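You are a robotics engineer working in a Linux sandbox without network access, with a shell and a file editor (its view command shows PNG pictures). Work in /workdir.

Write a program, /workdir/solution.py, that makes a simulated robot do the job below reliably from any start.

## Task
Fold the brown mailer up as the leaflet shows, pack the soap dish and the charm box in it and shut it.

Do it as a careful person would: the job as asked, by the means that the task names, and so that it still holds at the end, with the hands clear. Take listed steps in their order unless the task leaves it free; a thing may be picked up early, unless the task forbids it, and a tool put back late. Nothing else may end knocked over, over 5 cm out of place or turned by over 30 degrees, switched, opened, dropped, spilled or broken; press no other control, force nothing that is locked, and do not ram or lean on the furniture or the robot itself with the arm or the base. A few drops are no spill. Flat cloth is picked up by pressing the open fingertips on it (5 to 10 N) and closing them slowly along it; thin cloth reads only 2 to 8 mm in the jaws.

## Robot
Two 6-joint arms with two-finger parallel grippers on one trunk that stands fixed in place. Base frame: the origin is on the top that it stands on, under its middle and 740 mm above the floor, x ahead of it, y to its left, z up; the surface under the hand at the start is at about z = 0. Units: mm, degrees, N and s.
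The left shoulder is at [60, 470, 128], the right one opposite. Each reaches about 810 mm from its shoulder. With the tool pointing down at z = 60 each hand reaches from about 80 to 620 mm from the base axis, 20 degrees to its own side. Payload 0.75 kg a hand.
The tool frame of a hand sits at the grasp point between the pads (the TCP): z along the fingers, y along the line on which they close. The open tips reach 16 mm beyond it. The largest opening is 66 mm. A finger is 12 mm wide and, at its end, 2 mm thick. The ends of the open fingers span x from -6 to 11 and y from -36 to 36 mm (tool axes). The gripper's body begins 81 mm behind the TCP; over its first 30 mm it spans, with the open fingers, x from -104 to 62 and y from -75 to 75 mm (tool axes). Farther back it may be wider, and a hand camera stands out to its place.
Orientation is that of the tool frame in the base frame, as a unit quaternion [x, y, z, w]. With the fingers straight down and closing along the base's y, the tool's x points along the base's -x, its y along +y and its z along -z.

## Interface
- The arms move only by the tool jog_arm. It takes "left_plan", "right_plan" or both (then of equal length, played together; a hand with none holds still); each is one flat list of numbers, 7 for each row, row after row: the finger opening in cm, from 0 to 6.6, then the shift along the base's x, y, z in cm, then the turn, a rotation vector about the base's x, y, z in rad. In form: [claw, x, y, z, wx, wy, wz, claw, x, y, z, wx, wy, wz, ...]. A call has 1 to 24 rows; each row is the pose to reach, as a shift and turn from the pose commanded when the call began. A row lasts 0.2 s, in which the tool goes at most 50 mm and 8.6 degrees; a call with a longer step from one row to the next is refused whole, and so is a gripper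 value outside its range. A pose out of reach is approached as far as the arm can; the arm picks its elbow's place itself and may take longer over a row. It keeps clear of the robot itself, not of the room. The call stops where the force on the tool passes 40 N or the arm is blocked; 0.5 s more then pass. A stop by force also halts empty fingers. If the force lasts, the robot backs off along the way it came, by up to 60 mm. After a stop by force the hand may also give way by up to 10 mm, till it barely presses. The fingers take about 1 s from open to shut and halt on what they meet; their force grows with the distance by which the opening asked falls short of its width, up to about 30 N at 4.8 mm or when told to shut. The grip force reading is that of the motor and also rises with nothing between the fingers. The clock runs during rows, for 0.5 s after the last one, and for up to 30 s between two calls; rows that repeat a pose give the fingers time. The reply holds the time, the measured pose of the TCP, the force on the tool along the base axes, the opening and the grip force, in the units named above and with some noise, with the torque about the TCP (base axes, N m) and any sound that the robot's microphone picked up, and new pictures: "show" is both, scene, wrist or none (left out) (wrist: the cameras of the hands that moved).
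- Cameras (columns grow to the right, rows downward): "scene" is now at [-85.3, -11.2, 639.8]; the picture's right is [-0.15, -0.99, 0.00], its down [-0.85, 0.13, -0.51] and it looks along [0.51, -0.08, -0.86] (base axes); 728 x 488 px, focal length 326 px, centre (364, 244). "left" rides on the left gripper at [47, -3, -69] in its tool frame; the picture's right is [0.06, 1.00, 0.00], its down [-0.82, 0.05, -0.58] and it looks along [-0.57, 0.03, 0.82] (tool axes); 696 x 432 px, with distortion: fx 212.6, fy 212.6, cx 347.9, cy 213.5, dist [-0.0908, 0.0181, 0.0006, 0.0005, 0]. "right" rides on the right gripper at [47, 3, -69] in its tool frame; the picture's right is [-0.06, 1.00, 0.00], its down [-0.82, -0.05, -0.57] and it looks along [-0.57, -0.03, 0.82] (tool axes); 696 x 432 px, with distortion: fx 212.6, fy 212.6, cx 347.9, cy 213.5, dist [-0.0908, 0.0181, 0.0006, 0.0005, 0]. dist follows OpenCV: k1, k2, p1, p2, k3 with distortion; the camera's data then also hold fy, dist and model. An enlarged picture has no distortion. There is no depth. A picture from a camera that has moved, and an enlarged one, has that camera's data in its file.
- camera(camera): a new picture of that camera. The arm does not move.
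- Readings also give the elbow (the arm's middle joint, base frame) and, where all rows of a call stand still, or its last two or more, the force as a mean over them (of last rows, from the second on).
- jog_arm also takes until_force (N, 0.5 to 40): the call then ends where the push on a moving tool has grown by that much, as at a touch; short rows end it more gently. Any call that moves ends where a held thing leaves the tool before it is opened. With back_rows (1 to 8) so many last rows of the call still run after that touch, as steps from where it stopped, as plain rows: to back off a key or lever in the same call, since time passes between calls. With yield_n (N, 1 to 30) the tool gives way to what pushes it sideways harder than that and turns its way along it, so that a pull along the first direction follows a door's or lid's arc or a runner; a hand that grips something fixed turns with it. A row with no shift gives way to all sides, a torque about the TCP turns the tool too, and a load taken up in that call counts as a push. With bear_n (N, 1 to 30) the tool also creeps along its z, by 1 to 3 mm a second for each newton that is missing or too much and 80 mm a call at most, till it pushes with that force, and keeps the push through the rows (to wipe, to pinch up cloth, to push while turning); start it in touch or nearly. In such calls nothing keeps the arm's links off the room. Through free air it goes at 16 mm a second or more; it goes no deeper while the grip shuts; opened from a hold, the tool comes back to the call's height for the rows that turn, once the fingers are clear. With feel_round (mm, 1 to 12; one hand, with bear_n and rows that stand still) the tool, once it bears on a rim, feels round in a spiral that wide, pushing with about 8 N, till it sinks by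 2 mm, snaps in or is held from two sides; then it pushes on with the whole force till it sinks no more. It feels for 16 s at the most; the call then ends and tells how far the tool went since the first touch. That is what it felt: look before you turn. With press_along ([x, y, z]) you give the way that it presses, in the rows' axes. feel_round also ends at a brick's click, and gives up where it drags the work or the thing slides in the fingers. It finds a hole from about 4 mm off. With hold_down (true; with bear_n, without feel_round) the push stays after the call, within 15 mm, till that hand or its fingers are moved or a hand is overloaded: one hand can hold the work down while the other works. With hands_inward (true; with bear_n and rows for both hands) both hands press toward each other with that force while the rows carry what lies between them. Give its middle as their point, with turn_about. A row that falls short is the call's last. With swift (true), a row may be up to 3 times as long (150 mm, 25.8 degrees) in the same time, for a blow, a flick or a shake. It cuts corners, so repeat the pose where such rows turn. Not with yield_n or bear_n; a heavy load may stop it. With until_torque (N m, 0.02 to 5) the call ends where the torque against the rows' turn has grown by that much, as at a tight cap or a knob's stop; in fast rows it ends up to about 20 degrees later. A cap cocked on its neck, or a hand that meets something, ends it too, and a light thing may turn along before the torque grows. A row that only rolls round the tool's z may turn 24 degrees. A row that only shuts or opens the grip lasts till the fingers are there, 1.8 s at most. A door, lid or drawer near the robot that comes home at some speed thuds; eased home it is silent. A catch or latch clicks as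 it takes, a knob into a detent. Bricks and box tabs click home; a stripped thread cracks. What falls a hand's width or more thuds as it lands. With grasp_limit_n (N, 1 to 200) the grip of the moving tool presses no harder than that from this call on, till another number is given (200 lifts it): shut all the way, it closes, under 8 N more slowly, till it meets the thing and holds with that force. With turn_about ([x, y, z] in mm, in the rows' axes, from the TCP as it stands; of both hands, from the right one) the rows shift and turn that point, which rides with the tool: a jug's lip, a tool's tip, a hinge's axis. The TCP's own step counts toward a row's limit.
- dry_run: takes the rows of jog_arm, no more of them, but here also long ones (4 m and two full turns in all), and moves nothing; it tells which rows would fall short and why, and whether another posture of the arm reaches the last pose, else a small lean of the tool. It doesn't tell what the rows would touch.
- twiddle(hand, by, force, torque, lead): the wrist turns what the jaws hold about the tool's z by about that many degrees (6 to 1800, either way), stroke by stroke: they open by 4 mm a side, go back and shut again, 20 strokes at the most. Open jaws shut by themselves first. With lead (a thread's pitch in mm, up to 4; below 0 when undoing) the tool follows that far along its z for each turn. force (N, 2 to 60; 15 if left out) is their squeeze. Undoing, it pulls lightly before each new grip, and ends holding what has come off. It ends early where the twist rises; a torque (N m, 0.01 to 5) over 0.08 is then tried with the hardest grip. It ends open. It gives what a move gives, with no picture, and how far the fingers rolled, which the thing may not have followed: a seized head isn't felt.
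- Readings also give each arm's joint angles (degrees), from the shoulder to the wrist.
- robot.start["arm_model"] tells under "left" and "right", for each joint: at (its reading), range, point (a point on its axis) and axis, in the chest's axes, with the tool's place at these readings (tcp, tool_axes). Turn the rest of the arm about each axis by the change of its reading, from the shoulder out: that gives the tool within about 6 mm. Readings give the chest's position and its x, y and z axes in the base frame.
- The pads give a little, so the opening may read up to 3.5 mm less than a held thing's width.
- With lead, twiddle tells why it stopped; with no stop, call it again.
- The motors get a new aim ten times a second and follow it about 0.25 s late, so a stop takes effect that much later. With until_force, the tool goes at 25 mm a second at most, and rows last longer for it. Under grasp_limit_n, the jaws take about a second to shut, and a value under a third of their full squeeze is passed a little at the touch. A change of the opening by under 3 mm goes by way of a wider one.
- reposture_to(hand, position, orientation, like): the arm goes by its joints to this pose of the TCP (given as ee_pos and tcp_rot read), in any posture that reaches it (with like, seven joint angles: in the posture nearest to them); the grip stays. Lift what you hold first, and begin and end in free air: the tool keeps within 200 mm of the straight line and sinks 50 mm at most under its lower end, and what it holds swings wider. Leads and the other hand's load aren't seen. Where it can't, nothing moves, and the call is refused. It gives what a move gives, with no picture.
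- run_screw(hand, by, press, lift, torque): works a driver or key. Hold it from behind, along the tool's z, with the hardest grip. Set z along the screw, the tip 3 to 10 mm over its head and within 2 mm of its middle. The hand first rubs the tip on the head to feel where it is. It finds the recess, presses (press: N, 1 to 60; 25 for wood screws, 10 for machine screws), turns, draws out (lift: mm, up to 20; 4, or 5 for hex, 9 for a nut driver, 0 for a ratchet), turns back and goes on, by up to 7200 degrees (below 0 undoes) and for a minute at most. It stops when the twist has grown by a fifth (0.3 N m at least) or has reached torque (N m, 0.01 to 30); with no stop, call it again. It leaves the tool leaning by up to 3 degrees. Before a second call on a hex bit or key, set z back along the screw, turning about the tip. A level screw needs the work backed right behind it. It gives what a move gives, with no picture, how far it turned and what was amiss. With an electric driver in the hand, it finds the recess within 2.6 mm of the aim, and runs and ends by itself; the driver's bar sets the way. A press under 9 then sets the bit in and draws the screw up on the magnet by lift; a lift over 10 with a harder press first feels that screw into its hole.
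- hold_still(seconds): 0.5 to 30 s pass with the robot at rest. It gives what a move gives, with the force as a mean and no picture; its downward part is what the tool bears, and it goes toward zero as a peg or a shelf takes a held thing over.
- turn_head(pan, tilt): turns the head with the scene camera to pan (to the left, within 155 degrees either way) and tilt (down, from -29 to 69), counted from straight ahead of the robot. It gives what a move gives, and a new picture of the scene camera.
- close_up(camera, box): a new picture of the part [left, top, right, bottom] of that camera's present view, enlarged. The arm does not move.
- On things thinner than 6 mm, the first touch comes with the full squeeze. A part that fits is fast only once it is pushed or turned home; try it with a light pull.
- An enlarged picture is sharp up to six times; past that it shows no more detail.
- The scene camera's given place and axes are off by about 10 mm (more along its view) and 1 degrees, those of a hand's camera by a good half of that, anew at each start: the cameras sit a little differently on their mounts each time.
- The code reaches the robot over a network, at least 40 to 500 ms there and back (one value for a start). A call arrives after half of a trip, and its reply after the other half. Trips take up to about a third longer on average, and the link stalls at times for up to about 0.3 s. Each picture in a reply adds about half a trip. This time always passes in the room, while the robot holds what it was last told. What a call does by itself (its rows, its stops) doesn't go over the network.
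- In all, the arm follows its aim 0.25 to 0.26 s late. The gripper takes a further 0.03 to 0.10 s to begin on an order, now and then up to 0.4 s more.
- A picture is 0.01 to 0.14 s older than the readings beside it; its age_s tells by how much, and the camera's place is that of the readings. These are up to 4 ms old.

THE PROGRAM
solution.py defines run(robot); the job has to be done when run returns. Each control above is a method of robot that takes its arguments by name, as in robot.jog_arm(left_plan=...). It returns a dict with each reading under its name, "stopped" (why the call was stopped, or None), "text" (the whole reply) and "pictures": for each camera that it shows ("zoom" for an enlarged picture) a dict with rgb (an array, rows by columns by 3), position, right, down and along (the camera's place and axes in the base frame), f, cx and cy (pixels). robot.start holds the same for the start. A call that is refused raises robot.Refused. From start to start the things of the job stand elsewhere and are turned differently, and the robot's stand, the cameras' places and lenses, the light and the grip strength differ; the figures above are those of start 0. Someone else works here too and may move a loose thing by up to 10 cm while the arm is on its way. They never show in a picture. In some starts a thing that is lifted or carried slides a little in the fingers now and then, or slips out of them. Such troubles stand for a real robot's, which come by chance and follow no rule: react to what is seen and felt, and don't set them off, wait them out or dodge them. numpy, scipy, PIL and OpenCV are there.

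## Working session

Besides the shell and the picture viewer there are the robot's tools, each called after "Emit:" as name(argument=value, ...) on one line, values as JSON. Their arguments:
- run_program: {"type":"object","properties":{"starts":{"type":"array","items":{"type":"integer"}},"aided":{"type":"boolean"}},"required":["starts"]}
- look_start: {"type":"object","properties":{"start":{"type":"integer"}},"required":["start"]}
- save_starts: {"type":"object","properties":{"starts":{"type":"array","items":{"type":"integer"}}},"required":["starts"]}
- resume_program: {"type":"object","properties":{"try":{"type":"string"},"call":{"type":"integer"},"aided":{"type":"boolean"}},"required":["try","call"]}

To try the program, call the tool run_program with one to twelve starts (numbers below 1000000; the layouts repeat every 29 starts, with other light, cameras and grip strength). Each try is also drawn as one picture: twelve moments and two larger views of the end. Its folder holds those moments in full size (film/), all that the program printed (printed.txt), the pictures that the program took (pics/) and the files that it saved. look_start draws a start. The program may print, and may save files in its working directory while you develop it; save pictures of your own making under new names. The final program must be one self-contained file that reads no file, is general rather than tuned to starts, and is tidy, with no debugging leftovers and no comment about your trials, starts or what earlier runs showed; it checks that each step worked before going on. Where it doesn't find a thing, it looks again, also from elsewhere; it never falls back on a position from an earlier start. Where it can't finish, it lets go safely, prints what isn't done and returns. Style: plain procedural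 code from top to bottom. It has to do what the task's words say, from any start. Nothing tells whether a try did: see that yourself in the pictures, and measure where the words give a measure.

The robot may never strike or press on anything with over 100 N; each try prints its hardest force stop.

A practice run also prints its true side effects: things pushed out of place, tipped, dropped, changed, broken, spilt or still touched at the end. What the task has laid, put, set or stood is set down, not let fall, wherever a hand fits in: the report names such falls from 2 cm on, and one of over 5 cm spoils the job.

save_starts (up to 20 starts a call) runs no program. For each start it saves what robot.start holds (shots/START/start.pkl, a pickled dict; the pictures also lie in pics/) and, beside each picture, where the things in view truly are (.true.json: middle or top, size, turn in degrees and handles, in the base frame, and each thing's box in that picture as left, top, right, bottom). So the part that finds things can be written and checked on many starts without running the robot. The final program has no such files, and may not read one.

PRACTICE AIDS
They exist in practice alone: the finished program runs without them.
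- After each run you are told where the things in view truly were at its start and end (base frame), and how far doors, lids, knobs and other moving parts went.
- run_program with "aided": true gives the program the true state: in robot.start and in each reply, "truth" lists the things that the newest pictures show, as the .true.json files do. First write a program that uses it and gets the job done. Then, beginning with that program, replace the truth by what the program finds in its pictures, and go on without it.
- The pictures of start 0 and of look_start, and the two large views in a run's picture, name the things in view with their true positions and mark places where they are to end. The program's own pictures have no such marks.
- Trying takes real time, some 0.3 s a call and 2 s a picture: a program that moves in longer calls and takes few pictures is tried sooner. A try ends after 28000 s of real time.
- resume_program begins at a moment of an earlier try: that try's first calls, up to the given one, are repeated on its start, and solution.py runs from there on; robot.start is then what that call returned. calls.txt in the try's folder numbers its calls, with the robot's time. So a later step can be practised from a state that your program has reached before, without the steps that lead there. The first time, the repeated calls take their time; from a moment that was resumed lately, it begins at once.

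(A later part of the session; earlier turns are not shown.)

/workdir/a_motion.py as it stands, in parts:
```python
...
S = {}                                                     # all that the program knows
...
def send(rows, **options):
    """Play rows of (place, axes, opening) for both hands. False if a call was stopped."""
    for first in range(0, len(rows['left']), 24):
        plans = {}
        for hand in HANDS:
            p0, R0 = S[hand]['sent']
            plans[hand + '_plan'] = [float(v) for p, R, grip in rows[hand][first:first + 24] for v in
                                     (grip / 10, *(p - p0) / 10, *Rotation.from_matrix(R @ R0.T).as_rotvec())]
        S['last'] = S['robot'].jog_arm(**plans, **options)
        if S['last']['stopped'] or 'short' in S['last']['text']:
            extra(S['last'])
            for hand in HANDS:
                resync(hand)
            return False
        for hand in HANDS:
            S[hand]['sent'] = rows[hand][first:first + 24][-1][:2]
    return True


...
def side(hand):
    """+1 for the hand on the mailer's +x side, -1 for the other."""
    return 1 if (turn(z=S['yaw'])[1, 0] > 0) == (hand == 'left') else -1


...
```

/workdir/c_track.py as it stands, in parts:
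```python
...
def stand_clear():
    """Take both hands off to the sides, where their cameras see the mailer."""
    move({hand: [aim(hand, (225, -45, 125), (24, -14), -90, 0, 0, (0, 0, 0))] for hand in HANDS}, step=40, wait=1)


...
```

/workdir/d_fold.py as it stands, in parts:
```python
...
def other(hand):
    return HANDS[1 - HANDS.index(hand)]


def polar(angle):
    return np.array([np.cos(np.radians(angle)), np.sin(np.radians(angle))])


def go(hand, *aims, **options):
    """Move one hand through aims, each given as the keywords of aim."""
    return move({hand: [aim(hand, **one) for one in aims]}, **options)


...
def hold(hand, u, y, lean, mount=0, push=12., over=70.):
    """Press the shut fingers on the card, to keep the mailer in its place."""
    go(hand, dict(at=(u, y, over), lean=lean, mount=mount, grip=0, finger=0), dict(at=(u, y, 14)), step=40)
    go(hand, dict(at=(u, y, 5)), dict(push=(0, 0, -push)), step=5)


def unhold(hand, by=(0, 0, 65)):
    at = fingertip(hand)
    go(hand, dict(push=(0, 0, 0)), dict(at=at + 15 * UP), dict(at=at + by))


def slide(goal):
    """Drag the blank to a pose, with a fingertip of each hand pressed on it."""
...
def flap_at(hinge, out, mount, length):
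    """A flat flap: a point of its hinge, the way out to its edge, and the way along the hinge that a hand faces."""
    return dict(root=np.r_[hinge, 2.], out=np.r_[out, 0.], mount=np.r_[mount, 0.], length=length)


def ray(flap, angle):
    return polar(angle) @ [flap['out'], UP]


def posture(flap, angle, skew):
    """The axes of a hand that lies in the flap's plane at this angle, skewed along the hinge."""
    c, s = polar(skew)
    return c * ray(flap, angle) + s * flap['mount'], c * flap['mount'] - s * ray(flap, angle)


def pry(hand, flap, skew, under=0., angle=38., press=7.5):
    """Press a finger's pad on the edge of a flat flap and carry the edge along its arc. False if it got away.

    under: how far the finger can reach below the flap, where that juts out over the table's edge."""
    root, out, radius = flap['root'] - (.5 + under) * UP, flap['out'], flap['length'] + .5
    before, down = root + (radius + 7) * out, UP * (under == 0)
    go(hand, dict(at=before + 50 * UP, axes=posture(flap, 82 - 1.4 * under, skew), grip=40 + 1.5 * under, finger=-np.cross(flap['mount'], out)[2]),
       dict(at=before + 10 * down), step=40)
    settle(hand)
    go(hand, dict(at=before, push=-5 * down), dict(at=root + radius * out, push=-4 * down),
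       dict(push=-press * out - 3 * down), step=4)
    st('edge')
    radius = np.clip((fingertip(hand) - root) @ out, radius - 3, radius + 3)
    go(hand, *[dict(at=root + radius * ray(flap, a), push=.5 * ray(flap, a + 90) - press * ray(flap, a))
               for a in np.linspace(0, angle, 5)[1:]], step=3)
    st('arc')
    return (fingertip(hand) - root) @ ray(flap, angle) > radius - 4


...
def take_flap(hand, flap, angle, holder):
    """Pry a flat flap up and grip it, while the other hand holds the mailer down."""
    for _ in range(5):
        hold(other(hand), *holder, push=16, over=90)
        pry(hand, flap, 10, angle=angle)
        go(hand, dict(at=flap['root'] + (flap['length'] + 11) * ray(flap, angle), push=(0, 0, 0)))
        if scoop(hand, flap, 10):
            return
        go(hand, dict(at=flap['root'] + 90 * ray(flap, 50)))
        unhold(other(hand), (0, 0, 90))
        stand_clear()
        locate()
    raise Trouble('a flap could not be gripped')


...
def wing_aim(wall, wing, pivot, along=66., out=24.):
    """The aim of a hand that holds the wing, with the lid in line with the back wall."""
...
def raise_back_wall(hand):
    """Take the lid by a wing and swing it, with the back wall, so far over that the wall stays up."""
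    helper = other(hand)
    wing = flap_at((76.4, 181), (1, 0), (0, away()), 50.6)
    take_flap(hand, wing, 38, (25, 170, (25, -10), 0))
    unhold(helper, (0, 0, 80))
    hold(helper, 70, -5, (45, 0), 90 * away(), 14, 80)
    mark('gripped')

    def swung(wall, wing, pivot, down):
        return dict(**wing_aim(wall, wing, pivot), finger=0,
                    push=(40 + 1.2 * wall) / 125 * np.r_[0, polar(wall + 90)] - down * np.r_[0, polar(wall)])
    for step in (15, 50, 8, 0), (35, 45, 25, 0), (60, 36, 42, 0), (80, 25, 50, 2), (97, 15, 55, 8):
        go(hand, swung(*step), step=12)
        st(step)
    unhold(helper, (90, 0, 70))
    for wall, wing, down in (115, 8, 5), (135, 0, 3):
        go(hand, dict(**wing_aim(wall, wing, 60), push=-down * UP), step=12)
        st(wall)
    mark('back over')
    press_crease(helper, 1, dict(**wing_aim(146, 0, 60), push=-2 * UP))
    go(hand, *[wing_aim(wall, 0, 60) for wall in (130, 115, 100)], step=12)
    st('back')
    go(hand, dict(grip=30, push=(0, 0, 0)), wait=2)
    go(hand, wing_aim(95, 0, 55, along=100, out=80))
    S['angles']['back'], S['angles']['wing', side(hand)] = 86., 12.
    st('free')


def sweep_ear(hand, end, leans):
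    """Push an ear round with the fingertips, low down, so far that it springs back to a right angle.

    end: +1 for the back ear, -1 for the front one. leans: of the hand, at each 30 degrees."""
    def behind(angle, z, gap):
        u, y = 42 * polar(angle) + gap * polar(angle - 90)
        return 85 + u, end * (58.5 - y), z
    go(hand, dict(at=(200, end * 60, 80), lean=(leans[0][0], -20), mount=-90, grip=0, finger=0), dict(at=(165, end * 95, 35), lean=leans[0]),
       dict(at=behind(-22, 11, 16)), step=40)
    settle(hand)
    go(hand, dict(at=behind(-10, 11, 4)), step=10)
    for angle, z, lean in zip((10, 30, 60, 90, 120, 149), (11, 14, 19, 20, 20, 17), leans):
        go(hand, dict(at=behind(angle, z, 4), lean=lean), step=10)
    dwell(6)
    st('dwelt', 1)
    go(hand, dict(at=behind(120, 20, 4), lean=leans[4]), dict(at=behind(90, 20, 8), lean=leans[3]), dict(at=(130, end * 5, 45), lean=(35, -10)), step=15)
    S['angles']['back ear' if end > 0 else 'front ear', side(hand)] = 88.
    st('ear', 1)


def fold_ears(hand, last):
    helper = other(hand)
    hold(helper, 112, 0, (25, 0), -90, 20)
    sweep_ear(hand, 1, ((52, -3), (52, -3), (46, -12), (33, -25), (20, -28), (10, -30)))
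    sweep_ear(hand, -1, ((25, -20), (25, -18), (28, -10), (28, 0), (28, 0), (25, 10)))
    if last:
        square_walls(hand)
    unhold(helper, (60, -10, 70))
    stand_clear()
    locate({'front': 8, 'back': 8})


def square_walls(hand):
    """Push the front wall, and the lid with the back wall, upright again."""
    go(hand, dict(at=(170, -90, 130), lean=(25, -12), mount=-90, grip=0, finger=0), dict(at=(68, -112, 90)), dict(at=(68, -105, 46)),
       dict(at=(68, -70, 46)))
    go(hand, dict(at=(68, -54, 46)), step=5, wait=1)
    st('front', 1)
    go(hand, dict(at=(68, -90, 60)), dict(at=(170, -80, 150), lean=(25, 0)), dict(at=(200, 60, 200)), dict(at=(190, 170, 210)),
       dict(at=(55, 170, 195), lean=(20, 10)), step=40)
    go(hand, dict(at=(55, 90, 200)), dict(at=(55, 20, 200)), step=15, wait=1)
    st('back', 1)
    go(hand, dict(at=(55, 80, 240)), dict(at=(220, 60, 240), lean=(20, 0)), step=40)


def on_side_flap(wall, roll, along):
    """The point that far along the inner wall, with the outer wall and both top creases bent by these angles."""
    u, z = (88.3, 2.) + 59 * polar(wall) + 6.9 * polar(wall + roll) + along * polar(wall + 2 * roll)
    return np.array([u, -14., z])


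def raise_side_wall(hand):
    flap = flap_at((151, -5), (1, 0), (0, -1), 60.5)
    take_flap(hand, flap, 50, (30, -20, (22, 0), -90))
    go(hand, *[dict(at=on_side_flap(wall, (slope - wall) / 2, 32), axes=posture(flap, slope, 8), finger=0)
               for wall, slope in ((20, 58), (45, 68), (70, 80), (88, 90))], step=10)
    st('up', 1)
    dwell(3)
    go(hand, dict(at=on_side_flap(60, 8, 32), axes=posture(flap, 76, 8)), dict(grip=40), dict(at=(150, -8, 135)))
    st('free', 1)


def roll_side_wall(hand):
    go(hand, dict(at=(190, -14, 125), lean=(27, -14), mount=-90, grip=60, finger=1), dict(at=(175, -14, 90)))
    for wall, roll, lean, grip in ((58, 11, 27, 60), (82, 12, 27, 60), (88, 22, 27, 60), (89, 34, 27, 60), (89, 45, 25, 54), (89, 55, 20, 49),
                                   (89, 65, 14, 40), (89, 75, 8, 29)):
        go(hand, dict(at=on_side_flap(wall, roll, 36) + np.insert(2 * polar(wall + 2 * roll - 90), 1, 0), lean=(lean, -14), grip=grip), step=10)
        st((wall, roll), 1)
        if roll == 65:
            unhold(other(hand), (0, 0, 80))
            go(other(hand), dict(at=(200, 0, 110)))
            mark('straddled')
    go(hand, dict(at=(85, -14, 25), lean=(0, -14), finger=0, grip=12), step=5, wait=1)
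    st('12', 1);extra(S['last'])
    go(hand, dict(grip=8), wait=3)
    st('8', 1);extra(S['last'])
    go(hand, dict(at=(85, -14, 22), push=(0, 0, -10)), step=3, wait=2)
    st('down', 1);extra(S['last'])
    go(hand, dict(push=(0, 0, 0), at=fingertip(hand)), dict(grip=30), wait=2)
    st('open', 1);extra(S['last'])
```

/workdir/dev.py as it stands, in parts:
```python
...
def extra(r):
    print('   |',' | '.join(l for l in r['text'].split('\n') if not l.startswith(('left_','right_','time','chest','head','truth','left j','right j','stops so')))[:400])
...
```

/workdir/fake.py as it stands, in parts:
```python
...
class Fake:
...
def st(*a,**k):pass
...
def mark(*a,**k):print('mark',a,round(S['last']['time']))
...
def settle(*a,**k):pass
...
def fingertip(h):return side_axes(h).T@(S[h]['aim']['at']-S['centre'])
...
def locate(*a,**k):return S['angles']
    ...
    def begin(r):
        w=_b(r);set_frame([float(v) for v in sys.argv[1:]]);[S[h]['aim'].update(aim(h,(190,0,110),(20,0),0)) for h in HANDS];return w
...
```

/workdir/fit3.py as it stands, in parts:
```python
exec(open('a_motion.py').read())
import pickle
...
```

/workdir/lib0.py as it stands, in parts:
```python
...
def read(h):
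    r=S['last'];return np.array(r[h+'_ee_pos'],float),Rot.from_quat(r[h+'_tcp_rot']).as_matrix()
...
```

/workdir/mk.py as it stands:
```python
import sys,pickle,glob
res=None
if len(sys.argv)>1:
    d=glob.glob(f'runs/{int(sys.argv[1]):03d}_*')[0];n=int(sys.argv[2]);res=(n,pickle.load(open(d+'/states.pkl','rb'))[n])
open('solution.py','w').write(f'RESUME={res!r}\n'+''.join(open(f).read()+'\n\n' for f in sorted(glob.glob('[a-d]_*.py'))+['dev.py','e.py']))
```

```bash
cd /workdir && python3 - <<'E'
s=open('d_fold.py').read()
def rep(a,b):
    global s
    assert s.count(a)==1,(a,s.count(a))
    s=s.replace(a,b)
rep("axes=posture(flap, 82 - 1.4 * under, skew)","axes=posture(flap, 72 - .6 * under, skew)")
rep("""go(hand, dict(at=before, push=-5 * down), dict(at=root + radius * out, push=-4 * down),
       dict(push=-press * out - 3 * down), step=4)""","""go(hand, dict(at=before, push=-5 * down), dict(at=root + radius * out, push=-6 * down),
       dict(push=-press * out - 6 * down), step=4)""")
rep("pry(hand, flap, 10, angle=angle)","pry(hand, flap, 3, angle=angle)")
rep("hold(other(hand), *holder, push=16, over=90)","hold(other(hand), *holder, push=20, over=90)")
rep("for wall, wing, down in (115, 8, 5), (135, 0, 3):","for wall, wing, down in (115, 0, 5), (135, -20, 3):")
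rep("wing_aim(146, 0, 60)","wing_aim(146, -28, 60)")
rep("wing_aim(wall, 0, 60) for wall in (130, 115, 100)","wing_aim(wall, wing, 60) for wall, wing in ((130, -22), (115, -14), (100, -8))")
rep("wing_aim(95, 0, 55, along=100, out=80)","wing_aim(95, -8, 55, along=100, out=80)")
rep("S['angles']['back'], S['angles']['wing', side(hand)] = 86., 12.","S['angles']['back'] = 86.")
rep("""dict(at=(165, end * 95, 35), lean=leans[0]),
       dict(at=behind(-22, 11, 16)), step=40)
    settle(hand)
    go(hand, dict(at=behind(-10, 11, 4)), step=10)""","""dict(at=(170, end * 110, 45), lean=leans[0]),
       dict(at=(122, end * 112, 12)), step=30)
    settle(hand)
    go(hand, dict(at=behind(-15, 11, 14)), step=12)""")
rep("""    if last:
        square_walls(hand)
""","")
rep("def fold_ears(hand, last):","def fold_ears(hand):")
rep("go(hand, dict(at=(55, 90, 200)), dict(at=(55, 20, 200)), step=15, wait=1)","go(hand, dict(at=(55, 100, 200)), dict(at=(55, 44, 200)), step=12, wait=1)")
rep("flap = flap_at((151, -5), (1, 0), (0, -1), 60.5)","flap = flap_at((151, -14), (1, 0), (0, -1), 60.5)")
rep("dict(at=(150, -8, 135))","dict(at=(150, -16, 135))")
open('d_fold.py','w').write(s)
E
cat > e.py <<'E'
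def run(robot):
    robot=begin(robot)
    S['angles'].update({'front':88.,('front ear',1):-13.,('front ear',-1):-13.})
    stand_clear();locate()
    raise_back_wall('left')
    stand_clear();locate({'back':8,('wing',1):10});mark('back wall')
    slide(np.array([235.,0,90]))
    mark('slid')
    fold_ears('right');mark('ears 1')
    fold_ears('left');mark('ears 2')
    raise_side_wall('left');mark('side up')
    square_walls('left');mark('squared')
    roll_side_wall('left');mark('rolled')
E
python3 mk.py 66 67 && python3 fake.py
```

```text
mark ('gripped',) 151
mark ('back over',) 166
mark ('back wall',) 190
mark ('slid',) 199
mark ('ears 1',) 238
mark ('ears 2',) 277
mark ('side up',) 307
mark ('squared',) 322
mark ('straddled',) 339
   | 
   | 
   | 
   | 
mark ('rolled',) 347
time 347.2000000000011
```

Emit:
resume_program(try="066_start16", call=67, aided=true)

```text
start 16: the program ran to its end; ended at 503 s after 218 calls; force stops 0; side effects: mailer right side is still touched; mailer right inner is still touched; picture: runs/073_start16/film.png
truly, at the start (base frame, mm): brown mailer middle [215.0, -18.0, 2.0], turned 88.0 degrees; soap dish middle [146.0, 312.0, 9.0], turned -58.0 degrees; brown mailer inside top [211.0, -18.0, 3.0], turned 88.0 degrees; charm box middle [223.0, -353.0, 9.0], turned 34.0 degrees; brown mailer right front ear middle [303.0, 89.0, 2.0], turned to -0.0 degrees (shut 90.0, open 0.0); brown mailer right outer wall middle [219.0, 100.0, 2.0], turned to -0.0 degrees (shut 90.0, open 0.0); brown mailer right wall top middle [219.0, 132.0, 2.0], turned to 0.0 degrees (shut 90.0, open 0.0); brown mailer right inner wall middle [220.0, 165.0, 2.0], turned to 0.0 degrees (shut 90.0, open 0.0); brown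 mailer front wall middle [301.0, -21.0, 2.0], turned to 0.0 degrees (shut 90.0, open 0.0); brown mailer left front ear middle [296.0, -131.0, 2.0], turned to -0.0 degrees (shut 90.0, open 0.0); brown mailer right back ear middle [134.0, 94.0, 2.0], turned to 0.0 degrees (shut 90.0, open 0.0); brown mailer left wall top middle [211.0, -169.0, 2.0], turned to 0.0 degrees (shut 90.0, open 0.0); brown mailer left outer wall middle [212.0, -136.0, 2.0], turned to -0.0 degrees (shut 90.0, open 0.0); brown mailer left inner wall middle [210.0, -201.0, 2.0], turned to 0.0 degrees (shut 90.0, open 0.0); brown mailer back wall middle [129.0, -16.0, 2.0], turned to -0.0 degrees (shut 90.0, open 0.0); brown mailer left back ear middle [127.0, -126.0, 2.0], turned to 0.0 degrees (shut 90.0, open 0.0)
truly, at the end (base frame, mm): brown mailer middle [233.0, 0.0, 2.0], turned 91.0 degrees; soap dish middle [146.0, 312.0, 9.0], turned -58.0 degrees; brown mailer inside top [229.0, 0.0, 3.0], turned 91.0 degrees; charm box middle [223.0, -353.0, 9.0], turned 34.0 degrees; brown mailer right front ear middle [264.0, 86.0, 30.0], turned to 89.3 degrees (shut 90.0, open 0.0); brown mailer right inner wall middle [232.0, 66.0, 37.0], turned to 56.0 degrees (shut 90.0, open 0.0); brown mailer right wall top middle [231.0, 86.0, 61.0], turned to 89.4 degrees (shut 90.0, open 0.0); brown mailer right outer wall middle [231.0, 89.0, 31.0], turned to 88.1 degrees (shut 90.0, open 0.0); brown mailer right back ear middle [199.0, 84.0, 30.0], turned to 89.4 degrees (shut 90.0, open 0.0); brown mailer front wall middle [290.0, 1.0, 31.0], turned to 88.6 degrees (shut 90.0, open 0.0); brown mailer right lid wing middle [173.0, 97.0, 116.0], turned to -1.2 degrees (shut 90.0, open 0.0); brown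 mailer back wall middle [176.0, -1.0, 31.0], turned to 88.8 degrees (shut 90.0, open 0.0); brown mailer left lid wing middle [177.0, -100.0, 116.0], turned to 0.2 degrees (shut 90.0, open 0.0); brown mailer left inner wall middle [236.0, -183.0, 2.0], turned to -0.0 degrees (shut 90.0, open 0.0); brown mailer lid middle [175.0, -1.0, 116.0], turned to 1.0 degrees (shut 90.0, open 0.0); brown mailer left wall top middle [236.0, -151.0, 2.0], turned to 0.3 degrees (shut 90.0, open 0.0)
truly, parts that move: brown mailer right front ear turns from 90 (shut) to 0 (open) degrees: -0 at the start, -12.8 to 150.5 on the way, 89.3 at the end; brown mailer right outer wall turns from 90 (shut) to 0 (open) degrees: -0 at the start, -0.1 to 90.4 on the way, 88.1 at the end; brown mailer right wall top turns from 90 (shut) to 0 (open) degrees: 0 at the start, -1.1 to 98.1 on the way, 89.4 at the end; brown mailer right inner wall turns from 90 (shut) to 0 (open) degrees: 0 at the start, -0.4 to 67 on the way, 56 at the end; brown mailer front wall turns from 90 (shut) to 0 (open) degrees: 0 at the start, 0 to 92.4 on the way, 88.6 at the end; brown mailer left front ear turns from 90 (shut) to 0 (open) degrees: -0 at the start, -12.8 to 154.1 on the way, 90.7 at the end; brown mailer right back ear turns from 90 (shut) to 0 (open) degrees: 0 at the start, -27.3 to 146.3 on the way, 89.4 at the end; brown mailer left wall top turns from 90 (shut) to 0 (open) degrees: 0 at the start, 0 to 0.5 on the way, 0.3 at the end
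(234, -5, 2, 90.0, 0)]
  up l[ 94.8 -10.1  93. ] F[ 3  2 -6]w2 r[ 30.7 -16.8   2.6] F[ 0 -2 20]w0 bw=81 fw=80 lbe=88 lfe=91 rbe=88 rfe=88 riw=9 row=83 [(232, -3, 2, 91.0, 1)]
  free l[149.4 -14.1 134.3] F[ 0  1 -1]w40 r[ 31.1 -17.1   2.2] F[ 0  0 21]w0 bw=81 fw=80 lbe=88 lfe=91 rbe=86 rfe=88 riw=16 row=45 [(233, -4, 2, 90.0, 0)]
MARK 251 side up t 456.8
  front l[ 71.5 -60.5  44.8] F[-2 -6  0]w0 r[ 31.1 -17.1   2.2] F[-1 -1 21]w0 Z=114 bw=81 fw=92 lbe=88 lfe=91 rbe=86 rfe=88 riw=16 row=45 [(233, -4, 2, 90.0, 0)]
  back l[ 55.3  47.3 200.3] F[ 3  1 -2]w0 r[ 31.2 -17.    2.2] F[-2 -1 21]w0 Z=115 bw=92 fw=89 lbe=88 lfe=91 l=4 rbe=88 rfe=88 [(233, -4, 2, 90.0, 0)]
MARK 258 squared t 472.1
  (58, 11) l[131.6 -12.7  96. ] F[3 1 0]w60 r[ 31.3 -16.9   2.2] F[-2 -1 21]w0 bw=89 fw=89 lbe=88 lfe=91 rbe=87 rfe=88 riw=18 row=60 rwt=2 [(232, -4, 2, 90.0, 0)]
  (82, 12) l[ 89.3 -13.6 103.6] F[3 1 0]w60 r[ 31.3 -16.8   2.2] F[-2 -2 21]w0 bw=89 fw=89 lbe=88 lfe=91 rbe=89 rfe=89 riw=19 row=83 rwt=3 [(232, -4, 2, 90.0, 0)]
  (88, 22) l[ 67.7 -14.2  96.5] F[4 0 0]w60 r[ 31.3 -16.8   2.2] F[-2 -1 20]w0 bw=89 fw=89 lbe=88 lfe=91 rbe=90 rfe=90 riw=28 row=90 rwt=9 [(232, -4, 2, 90.0, 0)]
  (89, 34) l[ 54.9 -14.1  84. ] F[2 2 2]w60 r[ 31.3 -16.8   2.2] F[-1 -1 21]w0 bw=89 fw=89 lbe=88 lfe=91 rbe=90 rfe=90 riw=39 row=90 rwt=24 [(232, -4, 2, 90.0, 0)]
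  (89, 45) l[ 49.1 -14.4  70. ] F[3 1 2]w54 r[ 31.3 -16.8   2.2] F[-1  0 21]w0 bw=89 fw=89 lbe=88 lfe=91 rbe=90 rfe=90 riw=42 row=90 rwt=43 [(232, -4, 2, 90.0, 0)]
  (89, 55) l[ 48.  -14.4  58.4] F[1 0 2]w49 r[ 31.4 -16.8   2.2] F[-1 -1 22]w0 bw=89 fw=89 lbe=88 lfe=91 rbe=90 rfe=90 riw=42 row=90 rwt=60 [(232, -4, 2, 90.0, 0)]
  (89, 65) l[ 53.4 -14.   45.8] F[1 1 1]w40 r[ 31.4 -16.8   2.2] F[-2 -1 21]w0 bw=89 fw=89 lbe=88 lfe=91 rbe=89 rfe=89 riw=42 row=85 rwt=82 [(232, -4, 2, 90.0, 0)]
MARK 275 straddled t 492.1
  (89, 75) l[ 60.2 -13.7  37.2] F[1 1 2]w29 Z=115 bw=89 fw=89 rbe=89 rfe=89 riw=44 row=89 rwt=98 [(233, -5, 2, 90.0, 0)]
  12 l[ 78.8 -13.8  32.9] F[1 1 8]w18 Z=115 bw=89 fw=89 rbe=89 rfe=89 riw=64 row=89 rwt=97 [(233, -5, 2, 90.0, 0)]
   | 
  8 l[ 78.8 -13.9  33. ] F[2 1 9]w17 Z=115 bw=89 fw=89 rbe=89 rfe=89 riw=65 row=89 rwt=96 [(233, -5, 2, 90.0, 0)]
   | 
  down l[ 78.8 -13.8  32.8] F[ 2  0 22]w17 Z=115 bw=89 fw=89 rbe=89 rfe=89 riw=67 row=89 rwt=95 [(233, -5, 2, 90.0, 0)]
   | 
  open l[ 79.4 -13.7  33.5] F[2 2 0]w30 Z=116 bw=89 fw=89 rbe=89 rfe=89 riw=56 row=88 rwt=89 [(233, 0, 2, 91.0, 0)]
   | 
MARK 285 rolled t 502.1
```

```bash
cd /workdir && head -42 runs/073_start16/printed.txt
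```

```text
   locate [323.8   5.7  89.5] [-0.   0.4  0.1] front=88 front ear1=-12 front ear-1=-13 | true fw=88 lfe=-13 rfe=-13 [(325, 4, 2, 90.0, 0)]
  edge l[127.5 182.1  -0. ] F[14  2 13]w41 r[ 25.6 169.5   3.9] F[-2 -3 26]w0  [(325, 4, 2, 89.0, 0)]
  arc l[119.8 181.9  26.5] F[11  1  2]w41 r[ 25.8 169.6   3.9] F[ 1 -2 26]w0 rlwg=33 [(325, 4, 2, 89.0, 0)]
  pried l[138.5 181.3  10.4] F[2 0 1]w30 r[ 25.8 169.6   4. ] F[-2 -2 26]w0 rlwg=12 [(325, 4, 2, 89.0, 0)]
  grip l[ 92.3 181.6  18.3] F[-4  0  1]w2 r[ 25.9 169.6   4. ] F[-1 -2 25]w0 rlwg=51 [(325, 4, 2, 89.0, 0)]
MARK 88 gripped t 157.7
  (15, 50, 8, 0) l[ 92.8 176.   48.6] F[-4  0 -4]w3 r[70.1 -5.5  4.1] F[ 2  2 23]w0 Z=23 bw=7 fw=88 lbe=4 lfe=-13 low=5 rlwg=46 tf=-8 [(326, 5, 9, 89.0, 5)]
  (35, 45, 25, 0) l[ 92.8 153.2  85.6] F[-1  2 -3]w2 r[70.  -5.8  4. ] F[-1  2 20]w0 Z=61 bw=24 fw=88 lbe=2 lfe=-13 low=4 l=8 rlwg=42 [(327, 6, 8, 89.0, 4)]
  (60, 36, 42, 0) l[ 95.7 110.3 112.8] F[6 5 2]w2 r[70.5 -6.1  3.3] F[ 1  1 20]w0 Z=97 bw=50 fw=88 lfe=-13 low=2 l=10 rlwg=37 [(327, 5, 4, 89.0, 2)]
  (80, 25, 50, 2) l[100.2  64.9 120.4] F[8 5 5]w2 r[71.4 -6.7  2.8] F[ 2  2 21]w0 Z=114 bw=77 fw=88 lfe=-13 l=6 rlwg=27 [(326, 5, 2, 90.0, 0)]
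  (97, 15, 55, 8) l[102.6  33.  117.7] F[6 2 8]w2 r[71.4 -6.8  2.8] F[ 2  2 21]w0 Z=114 bw=95 fw=88 lfe=-13 l=6 rlwg=17 [(326, 5, 2, 90.0, 0)]
  115 l[100.7   3.1 108.1] F[3 2 4]w2 r[162.7  -7.6  69.2] F[-2 -1 -1]w0 Z=104 lfe=-13 l=6 rfe=-13 [(327, 1, 2, 90.0, 0)]
  135 l[ 98.  -23.5  90.2] F[2 1 3]w2 r[162.9  -7.4  69.1] F[-1 -1  0]w0 Z=81 lfe=-13 l=4 rfe=-13 rlwg=-18 [(326, -1, 2, 90.0, 0)]
MARK 96 back over t 172.5
  pressed l[ 97.  -36.7  76.3] F[2 1 1]w2 r[63.1 20.5 30.7] F[ 0  6 22]w0 Z=64 bw=145 fw=88 lbe=-15 lfe=-13 l=4 rbe=-15 rfe=-13 rlwg=-26 [(325, -1, 2, 90.0, 0)]
  dwelt l[ 96.8 -38.7  73.2] F[ 0  0 -2]w2 r[63.5 17.6 27. ] F[-3  3 18]w0 Z=61 bw=150 fw=88 lbe=-33 lfe=-13 rfe=-13 rlwg=-26 [(325, -1, 2, 91.0, 0)]
  back l[100.4  38.4 118. ] F[-1 -2  2]w2 Z=113 lbe=-16 rbe=-16 rfe=-13 rlwg=-6 [(322, 1, 2, 91.0, 0)]
  free l[154.2  53.1 156. ] F[-2 -1  1]w30 Z=115 lbe=-16 rbe=-16 [(322, 2, 2, 90.0, 0)]
   locate [320.4   3.5  90.5] [-3.5 -2.2  0.9] front=88 back=89 wing1=-2 back ear1=-15 front ear1=-12 back ear-1=-15 front ear-1=-13 | true lbe=-16 lfe=-13 rbe=-16 rfe=-13 [(322, 2, 2, 90.0, 0)]
MARK 110 back wall t 205.8
  down l[126.3  -1.9   1.9] F[ 3  2 13]w0 r[128.8  -6.5   2.6] F[ 3  0 10]w0 lbe=-16 lfe=-13 rbe=-16 rfe=-13 [(322, 2, 2, 90.0, 0)]
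  slid l[129.7  -4.    2.4] F[ 1 -3  5]w0 r[130.   -8.    2.2] F[ 1 -3  5]w0 lbe=-16 lfe=-13 rbe=-16 rfe=-13 [(246, 0, 1, 90.0, 0)]
   locate [243.9   1.5  89.6] [ 8.9  1.5 -0.4] front=88 back=82 back ear1=-15 front ear1=-12 back ear-1=-15 front ear-1=-13 | true lbe=-16 lfe=-13 rbe=-16 rfe=-13 [(246, 0, 2, 90.0, 0)]
  down l[128.4  -4.8   2.2] F[ 3 -1  8]w0 r[130.5  -6.    2.1] F[ 5  0 12]w0 lbe=-16 lfe=-13 rbe=-16 rfe=-13 [(246, 0, 2, 90.0, 0)]
  slid l[128.9  -4.8   2.4] F[ 0 -4  5]w0 r[130.3  -6.2   2.1] F[-1 -4  5]w0 lbe=-16 lfe=-13 rbe=-16 rfe=-13 [(237, -1, 2, 90.0, 0)]
   locate [235.2   0.4  90. ] [0.2 0.4 0. ] front=88 back=82 back ear1=-15 front ear1=-12 back ear-1=-17 front ear-1=-12 | true lbe=-16 lfe=-13 rbe=-16 rfe=-13 [(237, -1, 2, 90.0, 0)]
MARK 126 slid t 227.1
  dwelt l[112.1   6.    1.9] F[-2 -2 23]w0 r[52.8 32.2 15.3] F[1 1 0]w0 bw=80 fw=87 lbe=150 lfe=-13 rbe=-16 rfe=-13 [(237, -1, 2, 90.0, 0)]
  ear l[112.2   6.    1.9] F[ 0 -1 23]w0 r[130.8   6.4  43.3] F[-1 -1  0]w0 lbe=89 lfe=-13 rbe=-16 rfe=-13 [(237, -1, 2, 90.0, 0)]
  dwelt l[112.4   6.1   1.9] F[-2 -2 22]w0 r[ 47.  -33.4  17.3] F[1 1 0]w0 bw=80 fw=81 lbe=89 lfe=154 rbe=-16 rfe=-13 [(237, -1, 2, 90.0, 0)]
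  ear l[112.4   6.1   1.9] F[-1 -2 23]w0 r[127.9  -6.5  46.7] F[-1 -1 -1]w0 lbe=89 lfe=91 rbe=-16 rfe=-13 [(237, -1, 2, 90.0, 0)]
   locate [235.1   1.   90.1] [-0.2  0.5  0.1] front=80 back=80 back ear1=-16 front ear1=-12 back ear-1=91 front ear-1=90 | true lbe=89 lfe=91 rbe=-16 rfe=-13 [(237, -1, 2, 90.0, 0)]
MARK 160 ears 1 t 286.0
  dwelt l[57.8 32.1 12. ] F[2 0 1]w0 r[112.3   1.7   2. ] F[-3 -3 17]w0 bw=81 fw=80 lbe=89 lfe=91 rbe=146 rfe=-13 [(236, -1, 2, 90.0, 0)]
  ear l[133.7   8.4  40.5] F[-2 -1  0]w0 r[112.3   1.7   2. ] F[-1 -3 17]w0 lbe=89 lfe=91 rbe=86 rfe=-13 [(236, -1, 2, 90.0, 0)]
  dwelt l[ 48.2 -31.4  17.9] F[2 1 1]w0 r[112.5   2.    2. ] F[-2 -3 17]w0 bw=81 fw=80 lbe=89 lfe=91 rbe=86 rfe=150 [(236, -1, 2, 90.0, 0)]
  ear l[127.6  -3.   46.9] F[-2 -1 -1]w0 r[112.5   2.    2. ] F[-2 -3 18]w0 lbe=89 lfe=91 rbe=86 rfe=89 [(236, -1, 2, 90.0, 0)]
   locate [234.4   1.1  90.1] [-0.7  0.1  0.1] front=81 back=81 back ear1=86 front ear1=89 back ear-1=89 front ear-1=90 | true lbe=89 lfe=91 rbe=86 rfe=89 [(236, -1, 2, 90.0, 0)]
MARK 195 ears 2 t 346.2
  edge l[209.9 -11.   -0.3] F[8 2 2]w41 r[ 30.6 -17.5   2.1] F[-2 -2 22]w0 Z=114 bw=81 fw=80 lbe=89 lfe=91 rbe=86 rfe=88 [(235, -2, 2, 90.0, 0)]
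  arc l[182.3  -9.7  46.4] F[ 0  0 -1]w40 r[ 30.9 -17.5   2.1] F[-4 -2 21]w0 bw=81 fw=80 lbe=89 lfe=91 rbe=86 rfe=88 [(235, -2, 2, 90.0, 0)]
  pried l[225.3 -14.5  10.1] F[ 0 -1  1]w30 r[ 31.  -17.5   2.1] F[-3 -1 22]w0 Z=114 bw=81 fw=80 lbe=89 lfe=91 rbe=86 rfe=88 [(235, -2, 2, 90.0, 0)]
```

```bash
cd /workdir && ls -l --time-style=full-iso -d runs/07*/ runs/069*/ | awk '{print $7,$9}'; ls -l --time-style=full-iso e.py | awk '{print $7}'; sed -n 43,50p runs/073_start16/printed.txt; cat > e.py <<'E'
def run(robot):
    robot=begin(robot)
    hand='left'
    for at,lean,grip in ((54,-14,27),4,40),((61,-14,16),-8,32):
        go(hand,dict(at=at,lean=(lean,-14),grip=grip),step=6);st(grip,1)
    go(hand,dict(finger=-1))
    mark('deep')
    for g in 26,20,14,10,8:
        go(hand,dict(at=(90.5,-14,20.5),grip=g),wait=2);st(g,1);extra(S['last'])
    mark('squeezed')
    go(hand,dict(grip=12),wait=2);st('12',1);extra(S['last'])
    go(hand,dict(at=(90.5,-14,15),push=(0,0,-5)),step=3,wait=2);st('down',1);extra(S['last'])
    go(hand,dict(push=(0,0,0),at=fingertip(hand)),dict(grip=22,at=(95,-14,20)),wait=2);st('open',1);extra(S['last'])
E
python3 mk.py 73 275 && python3 fake.py | grep WARN
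```

```text
01:32:14.732219612 runs/069_start16/
01:46:00.760254453 runs/070_start16/
01:51:31.436268400 runs/071_start16/
02:05:35.432303998 runs/072_start16/
02:17:20.556333739 runs/073_start16/
02:06:10.156305463
  grip l[173.8 -15.2  27.4] F[-1  0  0]w0 r[ 30.8 -17.4   2.2] F[-2 -2 21]w0 Z=114 bw=81 fw=80 lbe=89 lfe=91 rbe=86 rfe=88 [(235, -2, 2, 90.0, 0)]
   locate [233.9  -0.3  90. ] [-0.5 -1.4 -0.1] front=81 back=83 back ear1=86 front ear1=88 back ear-1=91 front ear-1=90 | true lbe=88 lfe=91 rbe=86 rfe=88 [(236, -2, 2, 90.0, 0)]
  edge l[210.8 -12.9  -0.6] F[9 1 4]w41 r[ 30.2 -19.3   2. ] F[-2 -3 20]w0 Z=114 bw=81 fw=80 lbe=88 lfe=91 rbe=86 rfe=88 [(235, -2, 2, 90.0, 0)]
  arc l[184.3 -10.4  44.7] F[-1  0 -2]w40 r[ 31.1 -19.3   2. ] F[-2 -2 20]w0 bw=81 fw=80 lbe=88 lfe=91 rbe=86 rfe=88 [(235, -3, 2, 90.0, 0)]
  pried l[223.9 -12.7  10.2] F[-2 -1 -1]w30 r[ 31.2 -19.2   2. ] F[-3 -2 20]w0 Z=114 bw=81 fw=80 lbe=88 lfe=91 rbe=86 rfe=88 [(235, -3, 2, 90.0, 0)]
  grip l[175.2 -13.8  27.7] F[ 1 -1  1]w0 r[ 31.3 -19.1   2. ] F[-2 -3 20]w0 Z=114 bw=81 fw=80 lbe=88 lfe=91 rbe=86 rfe=88 [(235, -3, 2, 90.0, 0)]
   locate [233.3  -1.5  89.9] [-0.6 -1.2 -0.1] front=81 back=82 back ear1=87 front ear1=88 back ear-1=90 front ear-1=90 | true lbe=88 lfe=91 rbe=86 rfe=88 [(235, -3, 2, 90.0, 0)]
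  edge l[210.1 -12.4  -0.6] F[10  2  7]w41 r[ 31.3 -18.8   2.1] F[-2 -2 21]w0 Z=114 bw=81 fw=80 lbe=88 lfe=91 rbe=86 rfe=88 [(235, -4, 2, 90.0, 0)]
```

Emit:
resume_program(try="073_start16", call=275, aided=true)

```text
start 16: the program ran to its end; ended at 512 s after 21 calls; force stops 0; side effects: mailer right inner is still touched; picture: runs/074_start16/film.png
truly, at the start (base frame, mm): brown mailer middle [215.0, -18.0, 2.0], turned 88.0 degrees; soap dish middle [146.0, 312.0, 9.0], turned -58.0 degrees; brown mailer inside top [211.0, -18.0, 3.0], turned 88.0 degrees; charm box middle [223.0, -353.0, 9.0], turned 34.0 degrees; brown mailer right front ear middle [303.0, 89.0, 2.0], turned to -0.0 degrees (shut 90.0, open 0.0); brown mailer right outer wall middle [219.0, 100.0, 2.0], turned to -0.0 degrees (shut 90.0, open 0.0); brown mailer right wall top middle [219.0, 132.0, 2.0], turned to 0.0 degrees (shut 90.0, open 0.0); brown mailer right inner wall middle [220.0, 165.0, 2.0], turned to 0.0 degrees (shut 90.0, open 0.0); brown mailer front wall middle [301.0, -21.0, 2.0], turned to 0.0 degrees (shut 90.0, open 0.0); brown mailer left front ear middle [296.0, -131.0, 2.0], turned to -0.0 degrees (shut 90.0, open 0.0); brown mailer right back ear middle [134.0, 94.0, 2.0], turned to 0.0 degrees (shut 90.0, open 0.0); brown mailer left wall top middle [211.0, -169.0, 2.0], turned to 0.0 degrees (shut 90.0, open 0.0); brown mailer left outer wall middle [212.0, -136.0, 2.0], turned to -0.0 degrees (shut 90.0, open 0.0); brown mailer left inner wall middle [210.0, -201.0, 2.0], turned to 0.0 degrees (shut 90.0, open 0.0); brown mailer back wall middle [129.0, -16.0, 2.0], turned to -0.0 degrees (shut 90.0, open 0.0); brown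 mailer left back ear middle [127.0, -126.0, 2.0], turned to 0.0 degrees (shut 90.0, open 0.0)
truly, at the end (base frame, mm): brown mailer middle [231.0, 2.0, 2.0], turned 90.0 degrees; soap dish middle [146.0, 312.0, 9.0], turned -58.0 degrees; brown mailer inside top [227.0, 2.0, 3.0], turned 90.0 degrees; charm box middle [223.0, -353.0, 9.0], turned 34.0 degrees; brown mailer right front ear middle [264.0, 87.0, 31.0], turned to 89.5 degrees (shut 90.0, open 0.0); brown mailer right outer wall middle [231.0, 90.0, 31.0], turned to 89.6 degrees (shut 90.0, open 0.0); brown mailer right inner wall middle [231.0, 83.0, 33.0], turned to 97.7 degrees (shut 90.0, open 0.0); brown mailer right wall top middle [231.0, 87.0, 61.0], turned to 81.5 degrees (shut 90.0, open 0.0); brown mailer right back ear middle [198.0, 87.0, 30.0], turned to 89.5 degrees (shut 90.0, open 0.0); brown mailer front wall middle [289.0, 2.0, 31.0], turned to 86.8 degrees (shut 90.0, open 0.0); brown mailer right lid wing middle [171.0, 100.0, 116.0], turned to -1.2 degrees (shut 90.0, open 0.0); brown mailer back wall middle [174.0, 2.0, 31.0], turned to 88.2 degrees (shut 90.0, open 0.0); brown mailer left inner wall middle [231.0, -182.0, 2.0], turned to -0.1 degrees (shut 90.0, open 0.0); brown mailer left lid wing middle [172.0, -97.0, 116.0], turned to 0.2 degrees (shut 90.0, open 0.0); brown mailer left wall top middle [231.0, -149.0, 2.0], turned to 0.2 degrees (shut 90.0, open 0.0); brown mailer lid middle [172.0, 2.0, 115.0], turned to 0.7 degrees (shut 90.0, open 0.0)
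truly, parts that move: brown mailer right front ear turns from 90 (shut) to 0 (open) degrees: -0 at the start, -12.8 to 150.5 on the way, 89.5 at the end; brown mailer right outer wall turns from 90 (shut) to 0 (open) degrees: -0 at the start, -0.1 to 90.4 on the way, 89.6 at the end; brown mailer right wall top turns from 90 (shut) to 0 (open) degrees: 0 at the start, -1.1 to 98.4 on the way, 81.5 at the end; brown mailer right inner wall turns from 90 (shut) to 0 (open) degrees: 0 at the start, -0.4 to 109.5 on the way, 97.7 at the end; brown mailer front wall turns from 90 (shut) to 0 (open) degrees: 0 at the start, 0 to 92.4 on the way, 86.8 at the end; brown mailer left front ear turns from 90 (shut) to 0 (open) degrees: -0 at the start, -12.8 to 154.1 on the way, 90.7 at the end; brown mailer right back ear turns from 90 (shut) to 0 (open) degrees: 0 at the start, -27.3 to 146.3 on the way, 89.5 at the end; brown mailer left wall top turns from 90 (shut) to 0 (open) degrees: 0 at the start, 0 to 0.5 on the way, 0.2 at the end
  40 l[ 53.9 -13.9  29.5] F[2 1 2]w40 Z=115 bw=89 fw=89 rbe=89 rfe=89 riw=44 row=88 rwt=94 [(233, 0, 2, 91.0, 0)]
  32 l[ 62.4 -14.6  19.3] F[4 1 2]w31 Z=115 bw=89 fw=89 rbe=89 rfe=89 riw=55 row=89 rwt=98 [(233, -1, 2, 91.0, 0)]
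MARK 280 deep t 497.1
  26 l[ 90.1 -14.8  22.3] F[ 1 -1  2]w26 Z=115 bw=89 fw=88 rbe=90 rfe=90 riw=67 row=90 rwt=93 [(232, -5, 2, 90.0, 0)]
   | 
   | stopped in row 3 (left hand): the held thing left the tool; the commanded pose is now the measured one
  20 l[ 79.9 -12.7  21.1] F[2 1 0]w20 Z=116 bw=88 fw=88 rbe=90 rfe=90 riw=94 row=90 rwt=75 [(230, -5, 2, 90.0, 0)]
   | stopped in row 3 (left hand): the held thing left the tool; the commanded pose is now the measured one
  14 l[ 88.9 -14.5  19.6] F[-1 -1 -1]w16 Z=115 bw=88 fw=88 rbe=90 rfe=90 riw=108 row=90 rwt=70 [(230, -1, 2, 90.0, 0)]
   | 
  10 l[ 88.9 -14.4  19.9] F[-1 -1  0]w11 Z=116 bw=88 fw=88 rbe=90 rfe=90 riw=109 row=90 rwt=71 [(230, 0, 2, 90.0, 0)]
   | 
  8 l[ 88.6 -15.   20.3] F[-2 -1  1]w10 Z=116 bw=88 fw=88 rbe=90 rfe=90 riw=110 row=90 rwt=71 [(230, 0, 2, 90.0, 0)]
   | 
MARK 290 squeezed t 506.2
  12 l[ 89.  -15.5  20.3] F[-2 -1  0]w12 Z=116 bw=88 fw=88 rbe=90 rfe=90 riw=103 row=90 rwt=76 [(230, 0, 2, 90.0, 0)]
   | 
  down l[ 89.5 -14.7  12.9] F[0 1 4]w12 Z=115 bw=88 fw=87 rbe=90 rfe=90 riw=98 row=90 rwt=82 [(230, 0, 2, 90.0, 0)]
   | heard: click, click
  open l[ 94.8 -13.5  17. ] F[-2 -1 -1]w22 Z=115 bw=88 fw=87 rbe=90 rfe=90 riw=98 row=90 rwt=82 [(231, 2, 2, 90.0, 0)]
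   |
```

```bash
cd /workdir && sed -n 51,54p runs/073_start16/printed.txt; sed -n 21,23p runs/069_start16/printed.txt; ls runs/073_start16 runs/073_start16/film | head -40; sed -n 195,215p runs/073_start16/calls.txt | cut -c1-200
```

```text
  arc l[189.6 -12.8  44.7] F[8 1 4]w41 r[ 32.1 -18.5   2.1] F[ 0 -2 22]w0 bw=81 fw=80 lbe=88 lfe=91 rbe=86 rfe=88 riw=38 rwt=12 [(234, -5, 2, 90.0, 0)]
  pried l[224.1 -12.8  12.3] F[ 1  0 -1]w30 r[ 32.1 -18.5   2.1] F[ 0 -1 21]w0 Z=114 bw=81 fw=80 lbe=88 lfe=91 rbe=86 rfe=88 riw=14 [(234, -5, 2, 90.0, 0)]
  grip l[168.6 -12.2  31.5] F[-8 -1  0]w2 r[ 32.1 -18.4   2.1] F[-3 -2 20]w0 Z=114 bw=81 fw=80 lbe=88 lfe=91 rbe=86 rfe=88 riw=31 row=11 rwt=8 [(234, -5, 2, 90.0, 0)]
  up l[ 94.8 -10.1  93. ] F[ 3  2 -6]w2 r[ 30.7 -16.8   2.6] F[ 0 -2 20]w0 bw=81 fw=80 lbe=88 lfe=91 rbe=88 rfe=88 riw=9 row=83 [(232, -3, 2, 91.0, 1)]
  arc l[184.5  -5.   44.3] F[ 3 -1  1]w41 r[ 33.1 -14.9   1.9] F[ 2 -1 18]w0 bw=89 fw=80 lbe=85 lfe=83 rbe=99 rfe=75 riw=40 rlwg=12 rwt=14 [(249, -7, 2, 86.0, 0)]
  pried l[224.8  -4.4   8. ] F[ 0 -1  0]w30 r[ 33.1 -14.9   1.9] F[ 1 -1 18]w0 Z=115 bw=89 fw=80 lbe=85 lfe=83 rbe=99 rfe=75 riw=16 [(249, -7, 2, 86.0, 0)]
  grip l[167.7  -3.4  28.4] F[-8 -1  0]w2 r[ 32.6 -14.6   1.9] F[-2 -1 15]w0 bw=89 fw=80 lbe=85 lfe=83 rbe=98 rfe=75 riw=32 rlwg=12 row=9 rwt=8 [(249, -6, 2, 86.0, 0)]
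runs/073_start16:
calls.txt
film
film.png
loc110.pkl
loc118.pkl
loc126.pkl
loc160.pkl
loc195.pkl
loc213.pkl
loc232.pkl
loc71.pkl
pics
printed.txt
solution.py
states.pkl

runs/073_start16/film:
00_112s.png
01_151s.png
02_181s.png
03_240s.png
04_278s.png
05_317s.png
06_346s.png
07_450s.png
08_476s.png
09_487s.png
10_497s.png
11_503s.png
195 347.3 s camera
196 350.5 s jog_arm
197 353.0 s jog_arm
198 354.8 s jog_arm
199 356.0 s jog_arm
200 357.2 s jog_arm
201 359.5 s jog_arm
202 364.3 s jog_arm
203 365.6 s jog_arm
204 368.0 s jog_arm
205 369.0 s jog_arm
206 372.3 s jog_arm
207 374.3 s jog_arm
208 375.5 s jog_arm
209 378.4 s jog_arm
210 380.4 s jog_arm
211 380.7 s camera
212 381.1 s camera
213 381.5 s camera
214 384.6 s jog_arm
215 387.2 s jog_arm
```

```bash
cd /workdir && python3 - <<'E'
s=open('d_fold.py').read()
def rep(a,b):
    global s
    assert s.count(a)==1,(a,s.count(a))
    s=s.replace(a,b)
rep("""push=.5 * ray(flap, a + 90) - press * ray(flap, a))
               for a in np.linspace(0, angle, 5)[1:]], step=3)""","""push=.5 * ray(flap, a + 90) - press * (1 + a / 70) * ray(flap, a))
               for a in np.linspace(0, angle, 5)], step=4)""")
rep("take_flap(hand, flap, 50, (30, -20, (22, 0), -90))","take_flap(hand, flap, 50, (22, -20, (20, 0), -90))")
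rep("flap = flap_at((151, -14), (1, 0), (0, -1), 60.5)","flap = flap_at((152.5, -10), (1, 0), (0, -1), 59.)")
a=s.index('def roll_side_wall')
s=s[:a]+'''def roll_side_wall(hand):
    """Roll the raised flap over the ears with one finger, till the fingers have the double wall between them."""
    def rolled(wall, roll, lean, grip):
        return dict(at=on_side_flap(wall, roll, 36) + np.insert(2 * polar(wall + 2 * roll - 90), 1, 0), lean=(lean, -14), grip=grip)
    go(hand, dict(at=(190, -14, 125), lean=(27, -14), mount=-90, grip=60, finger=1), dict(at=(175, -14, 90)))
    go(hand, *[rolled(*step) for step in ((58, 11, 27, 60), (82, 12, 27, 60), (88, 22, 27, 60), (89, 34, 27, 60), (89, 45, 25, 54),
                                          (89, 55, 20, 49))], step=10)
    st('rolled', 1)
    unhold(other(hand), (0, 0, 80))
    go(other(hand), dict(at=(200, 0, 110)))
    go(hand, rolled(89, 65, 14, 40), dict(at=(54, -14, 27), lean=(4, -14)), dict(at=(61, -14, 16), lean=(-8, -14), grip=32), step=6)
    st('deep', 1)
    mark('deep')


def seat_side_wall(hand):
    """Squeeze the double wall and draw it down till its tabs click into the slots. False if they did not."""
    def squeeze(grip, z, down=0):
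        for _ in range(4):
            if go(hand, dict(at=(90.5, -14, z), lean=(-8, -14), finger=-1, grip=grip, push=(0, 0, -down)), step=3, wait=1):
                return
    S['clicks'] = 0
    for _ in range(3):
        for grip in (24, 17, 9, 12):
            squeeze(grip, 21)
        st('squeezed', 1)
        squeeze(12, 13, 5)
        st(('seated', S['clicks']), 1)
        if S['clicks'] > 1:
            break
    go(hand, dict(at=(96, -14, 20), grip=24, push=(0, 0, 0)), dict(at=(96, -20, 85), lean=(0, -14)), step=15)
    S['angles'].update({('outer', side(hand)): 90., ('top', side(hand)): 85., ('inner', side(hand)): 95., 'front': 88., 'back': 88.})
    return S['clicks'] > 0
'''
open('d_fold.py','w').write(s)
s=open('a_motion.py').read()
rep("""        if S['last']['stopped'] or 'short'""","""        S['clicks'] = S.get('clicks', 0) + S['last']['text'].count('click')
        if S['last']['stopped'] or 'short'""")
open('a_motion.py','w').write(s)
E
cat > e.py <<'E'
def run(robot):
    robot=begin(robot)
    print(seat_side_wall('left'))
    stand_clear();locate();mark('side 1')
    raise_side_wall('right');mark('side up')
    roll_side_wall('right')
    print(seat_side_wall('right'))
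    stand_clear();locate();mark('side 2')
E
python3 mk.py 74 280 && python3 fake.py
```

```text
False
mark ('side 1',) 521
mark ('side up',) 552
mark ('deep',) 566
False
mark ('side 2',) 590
time 590.0999999999975
```

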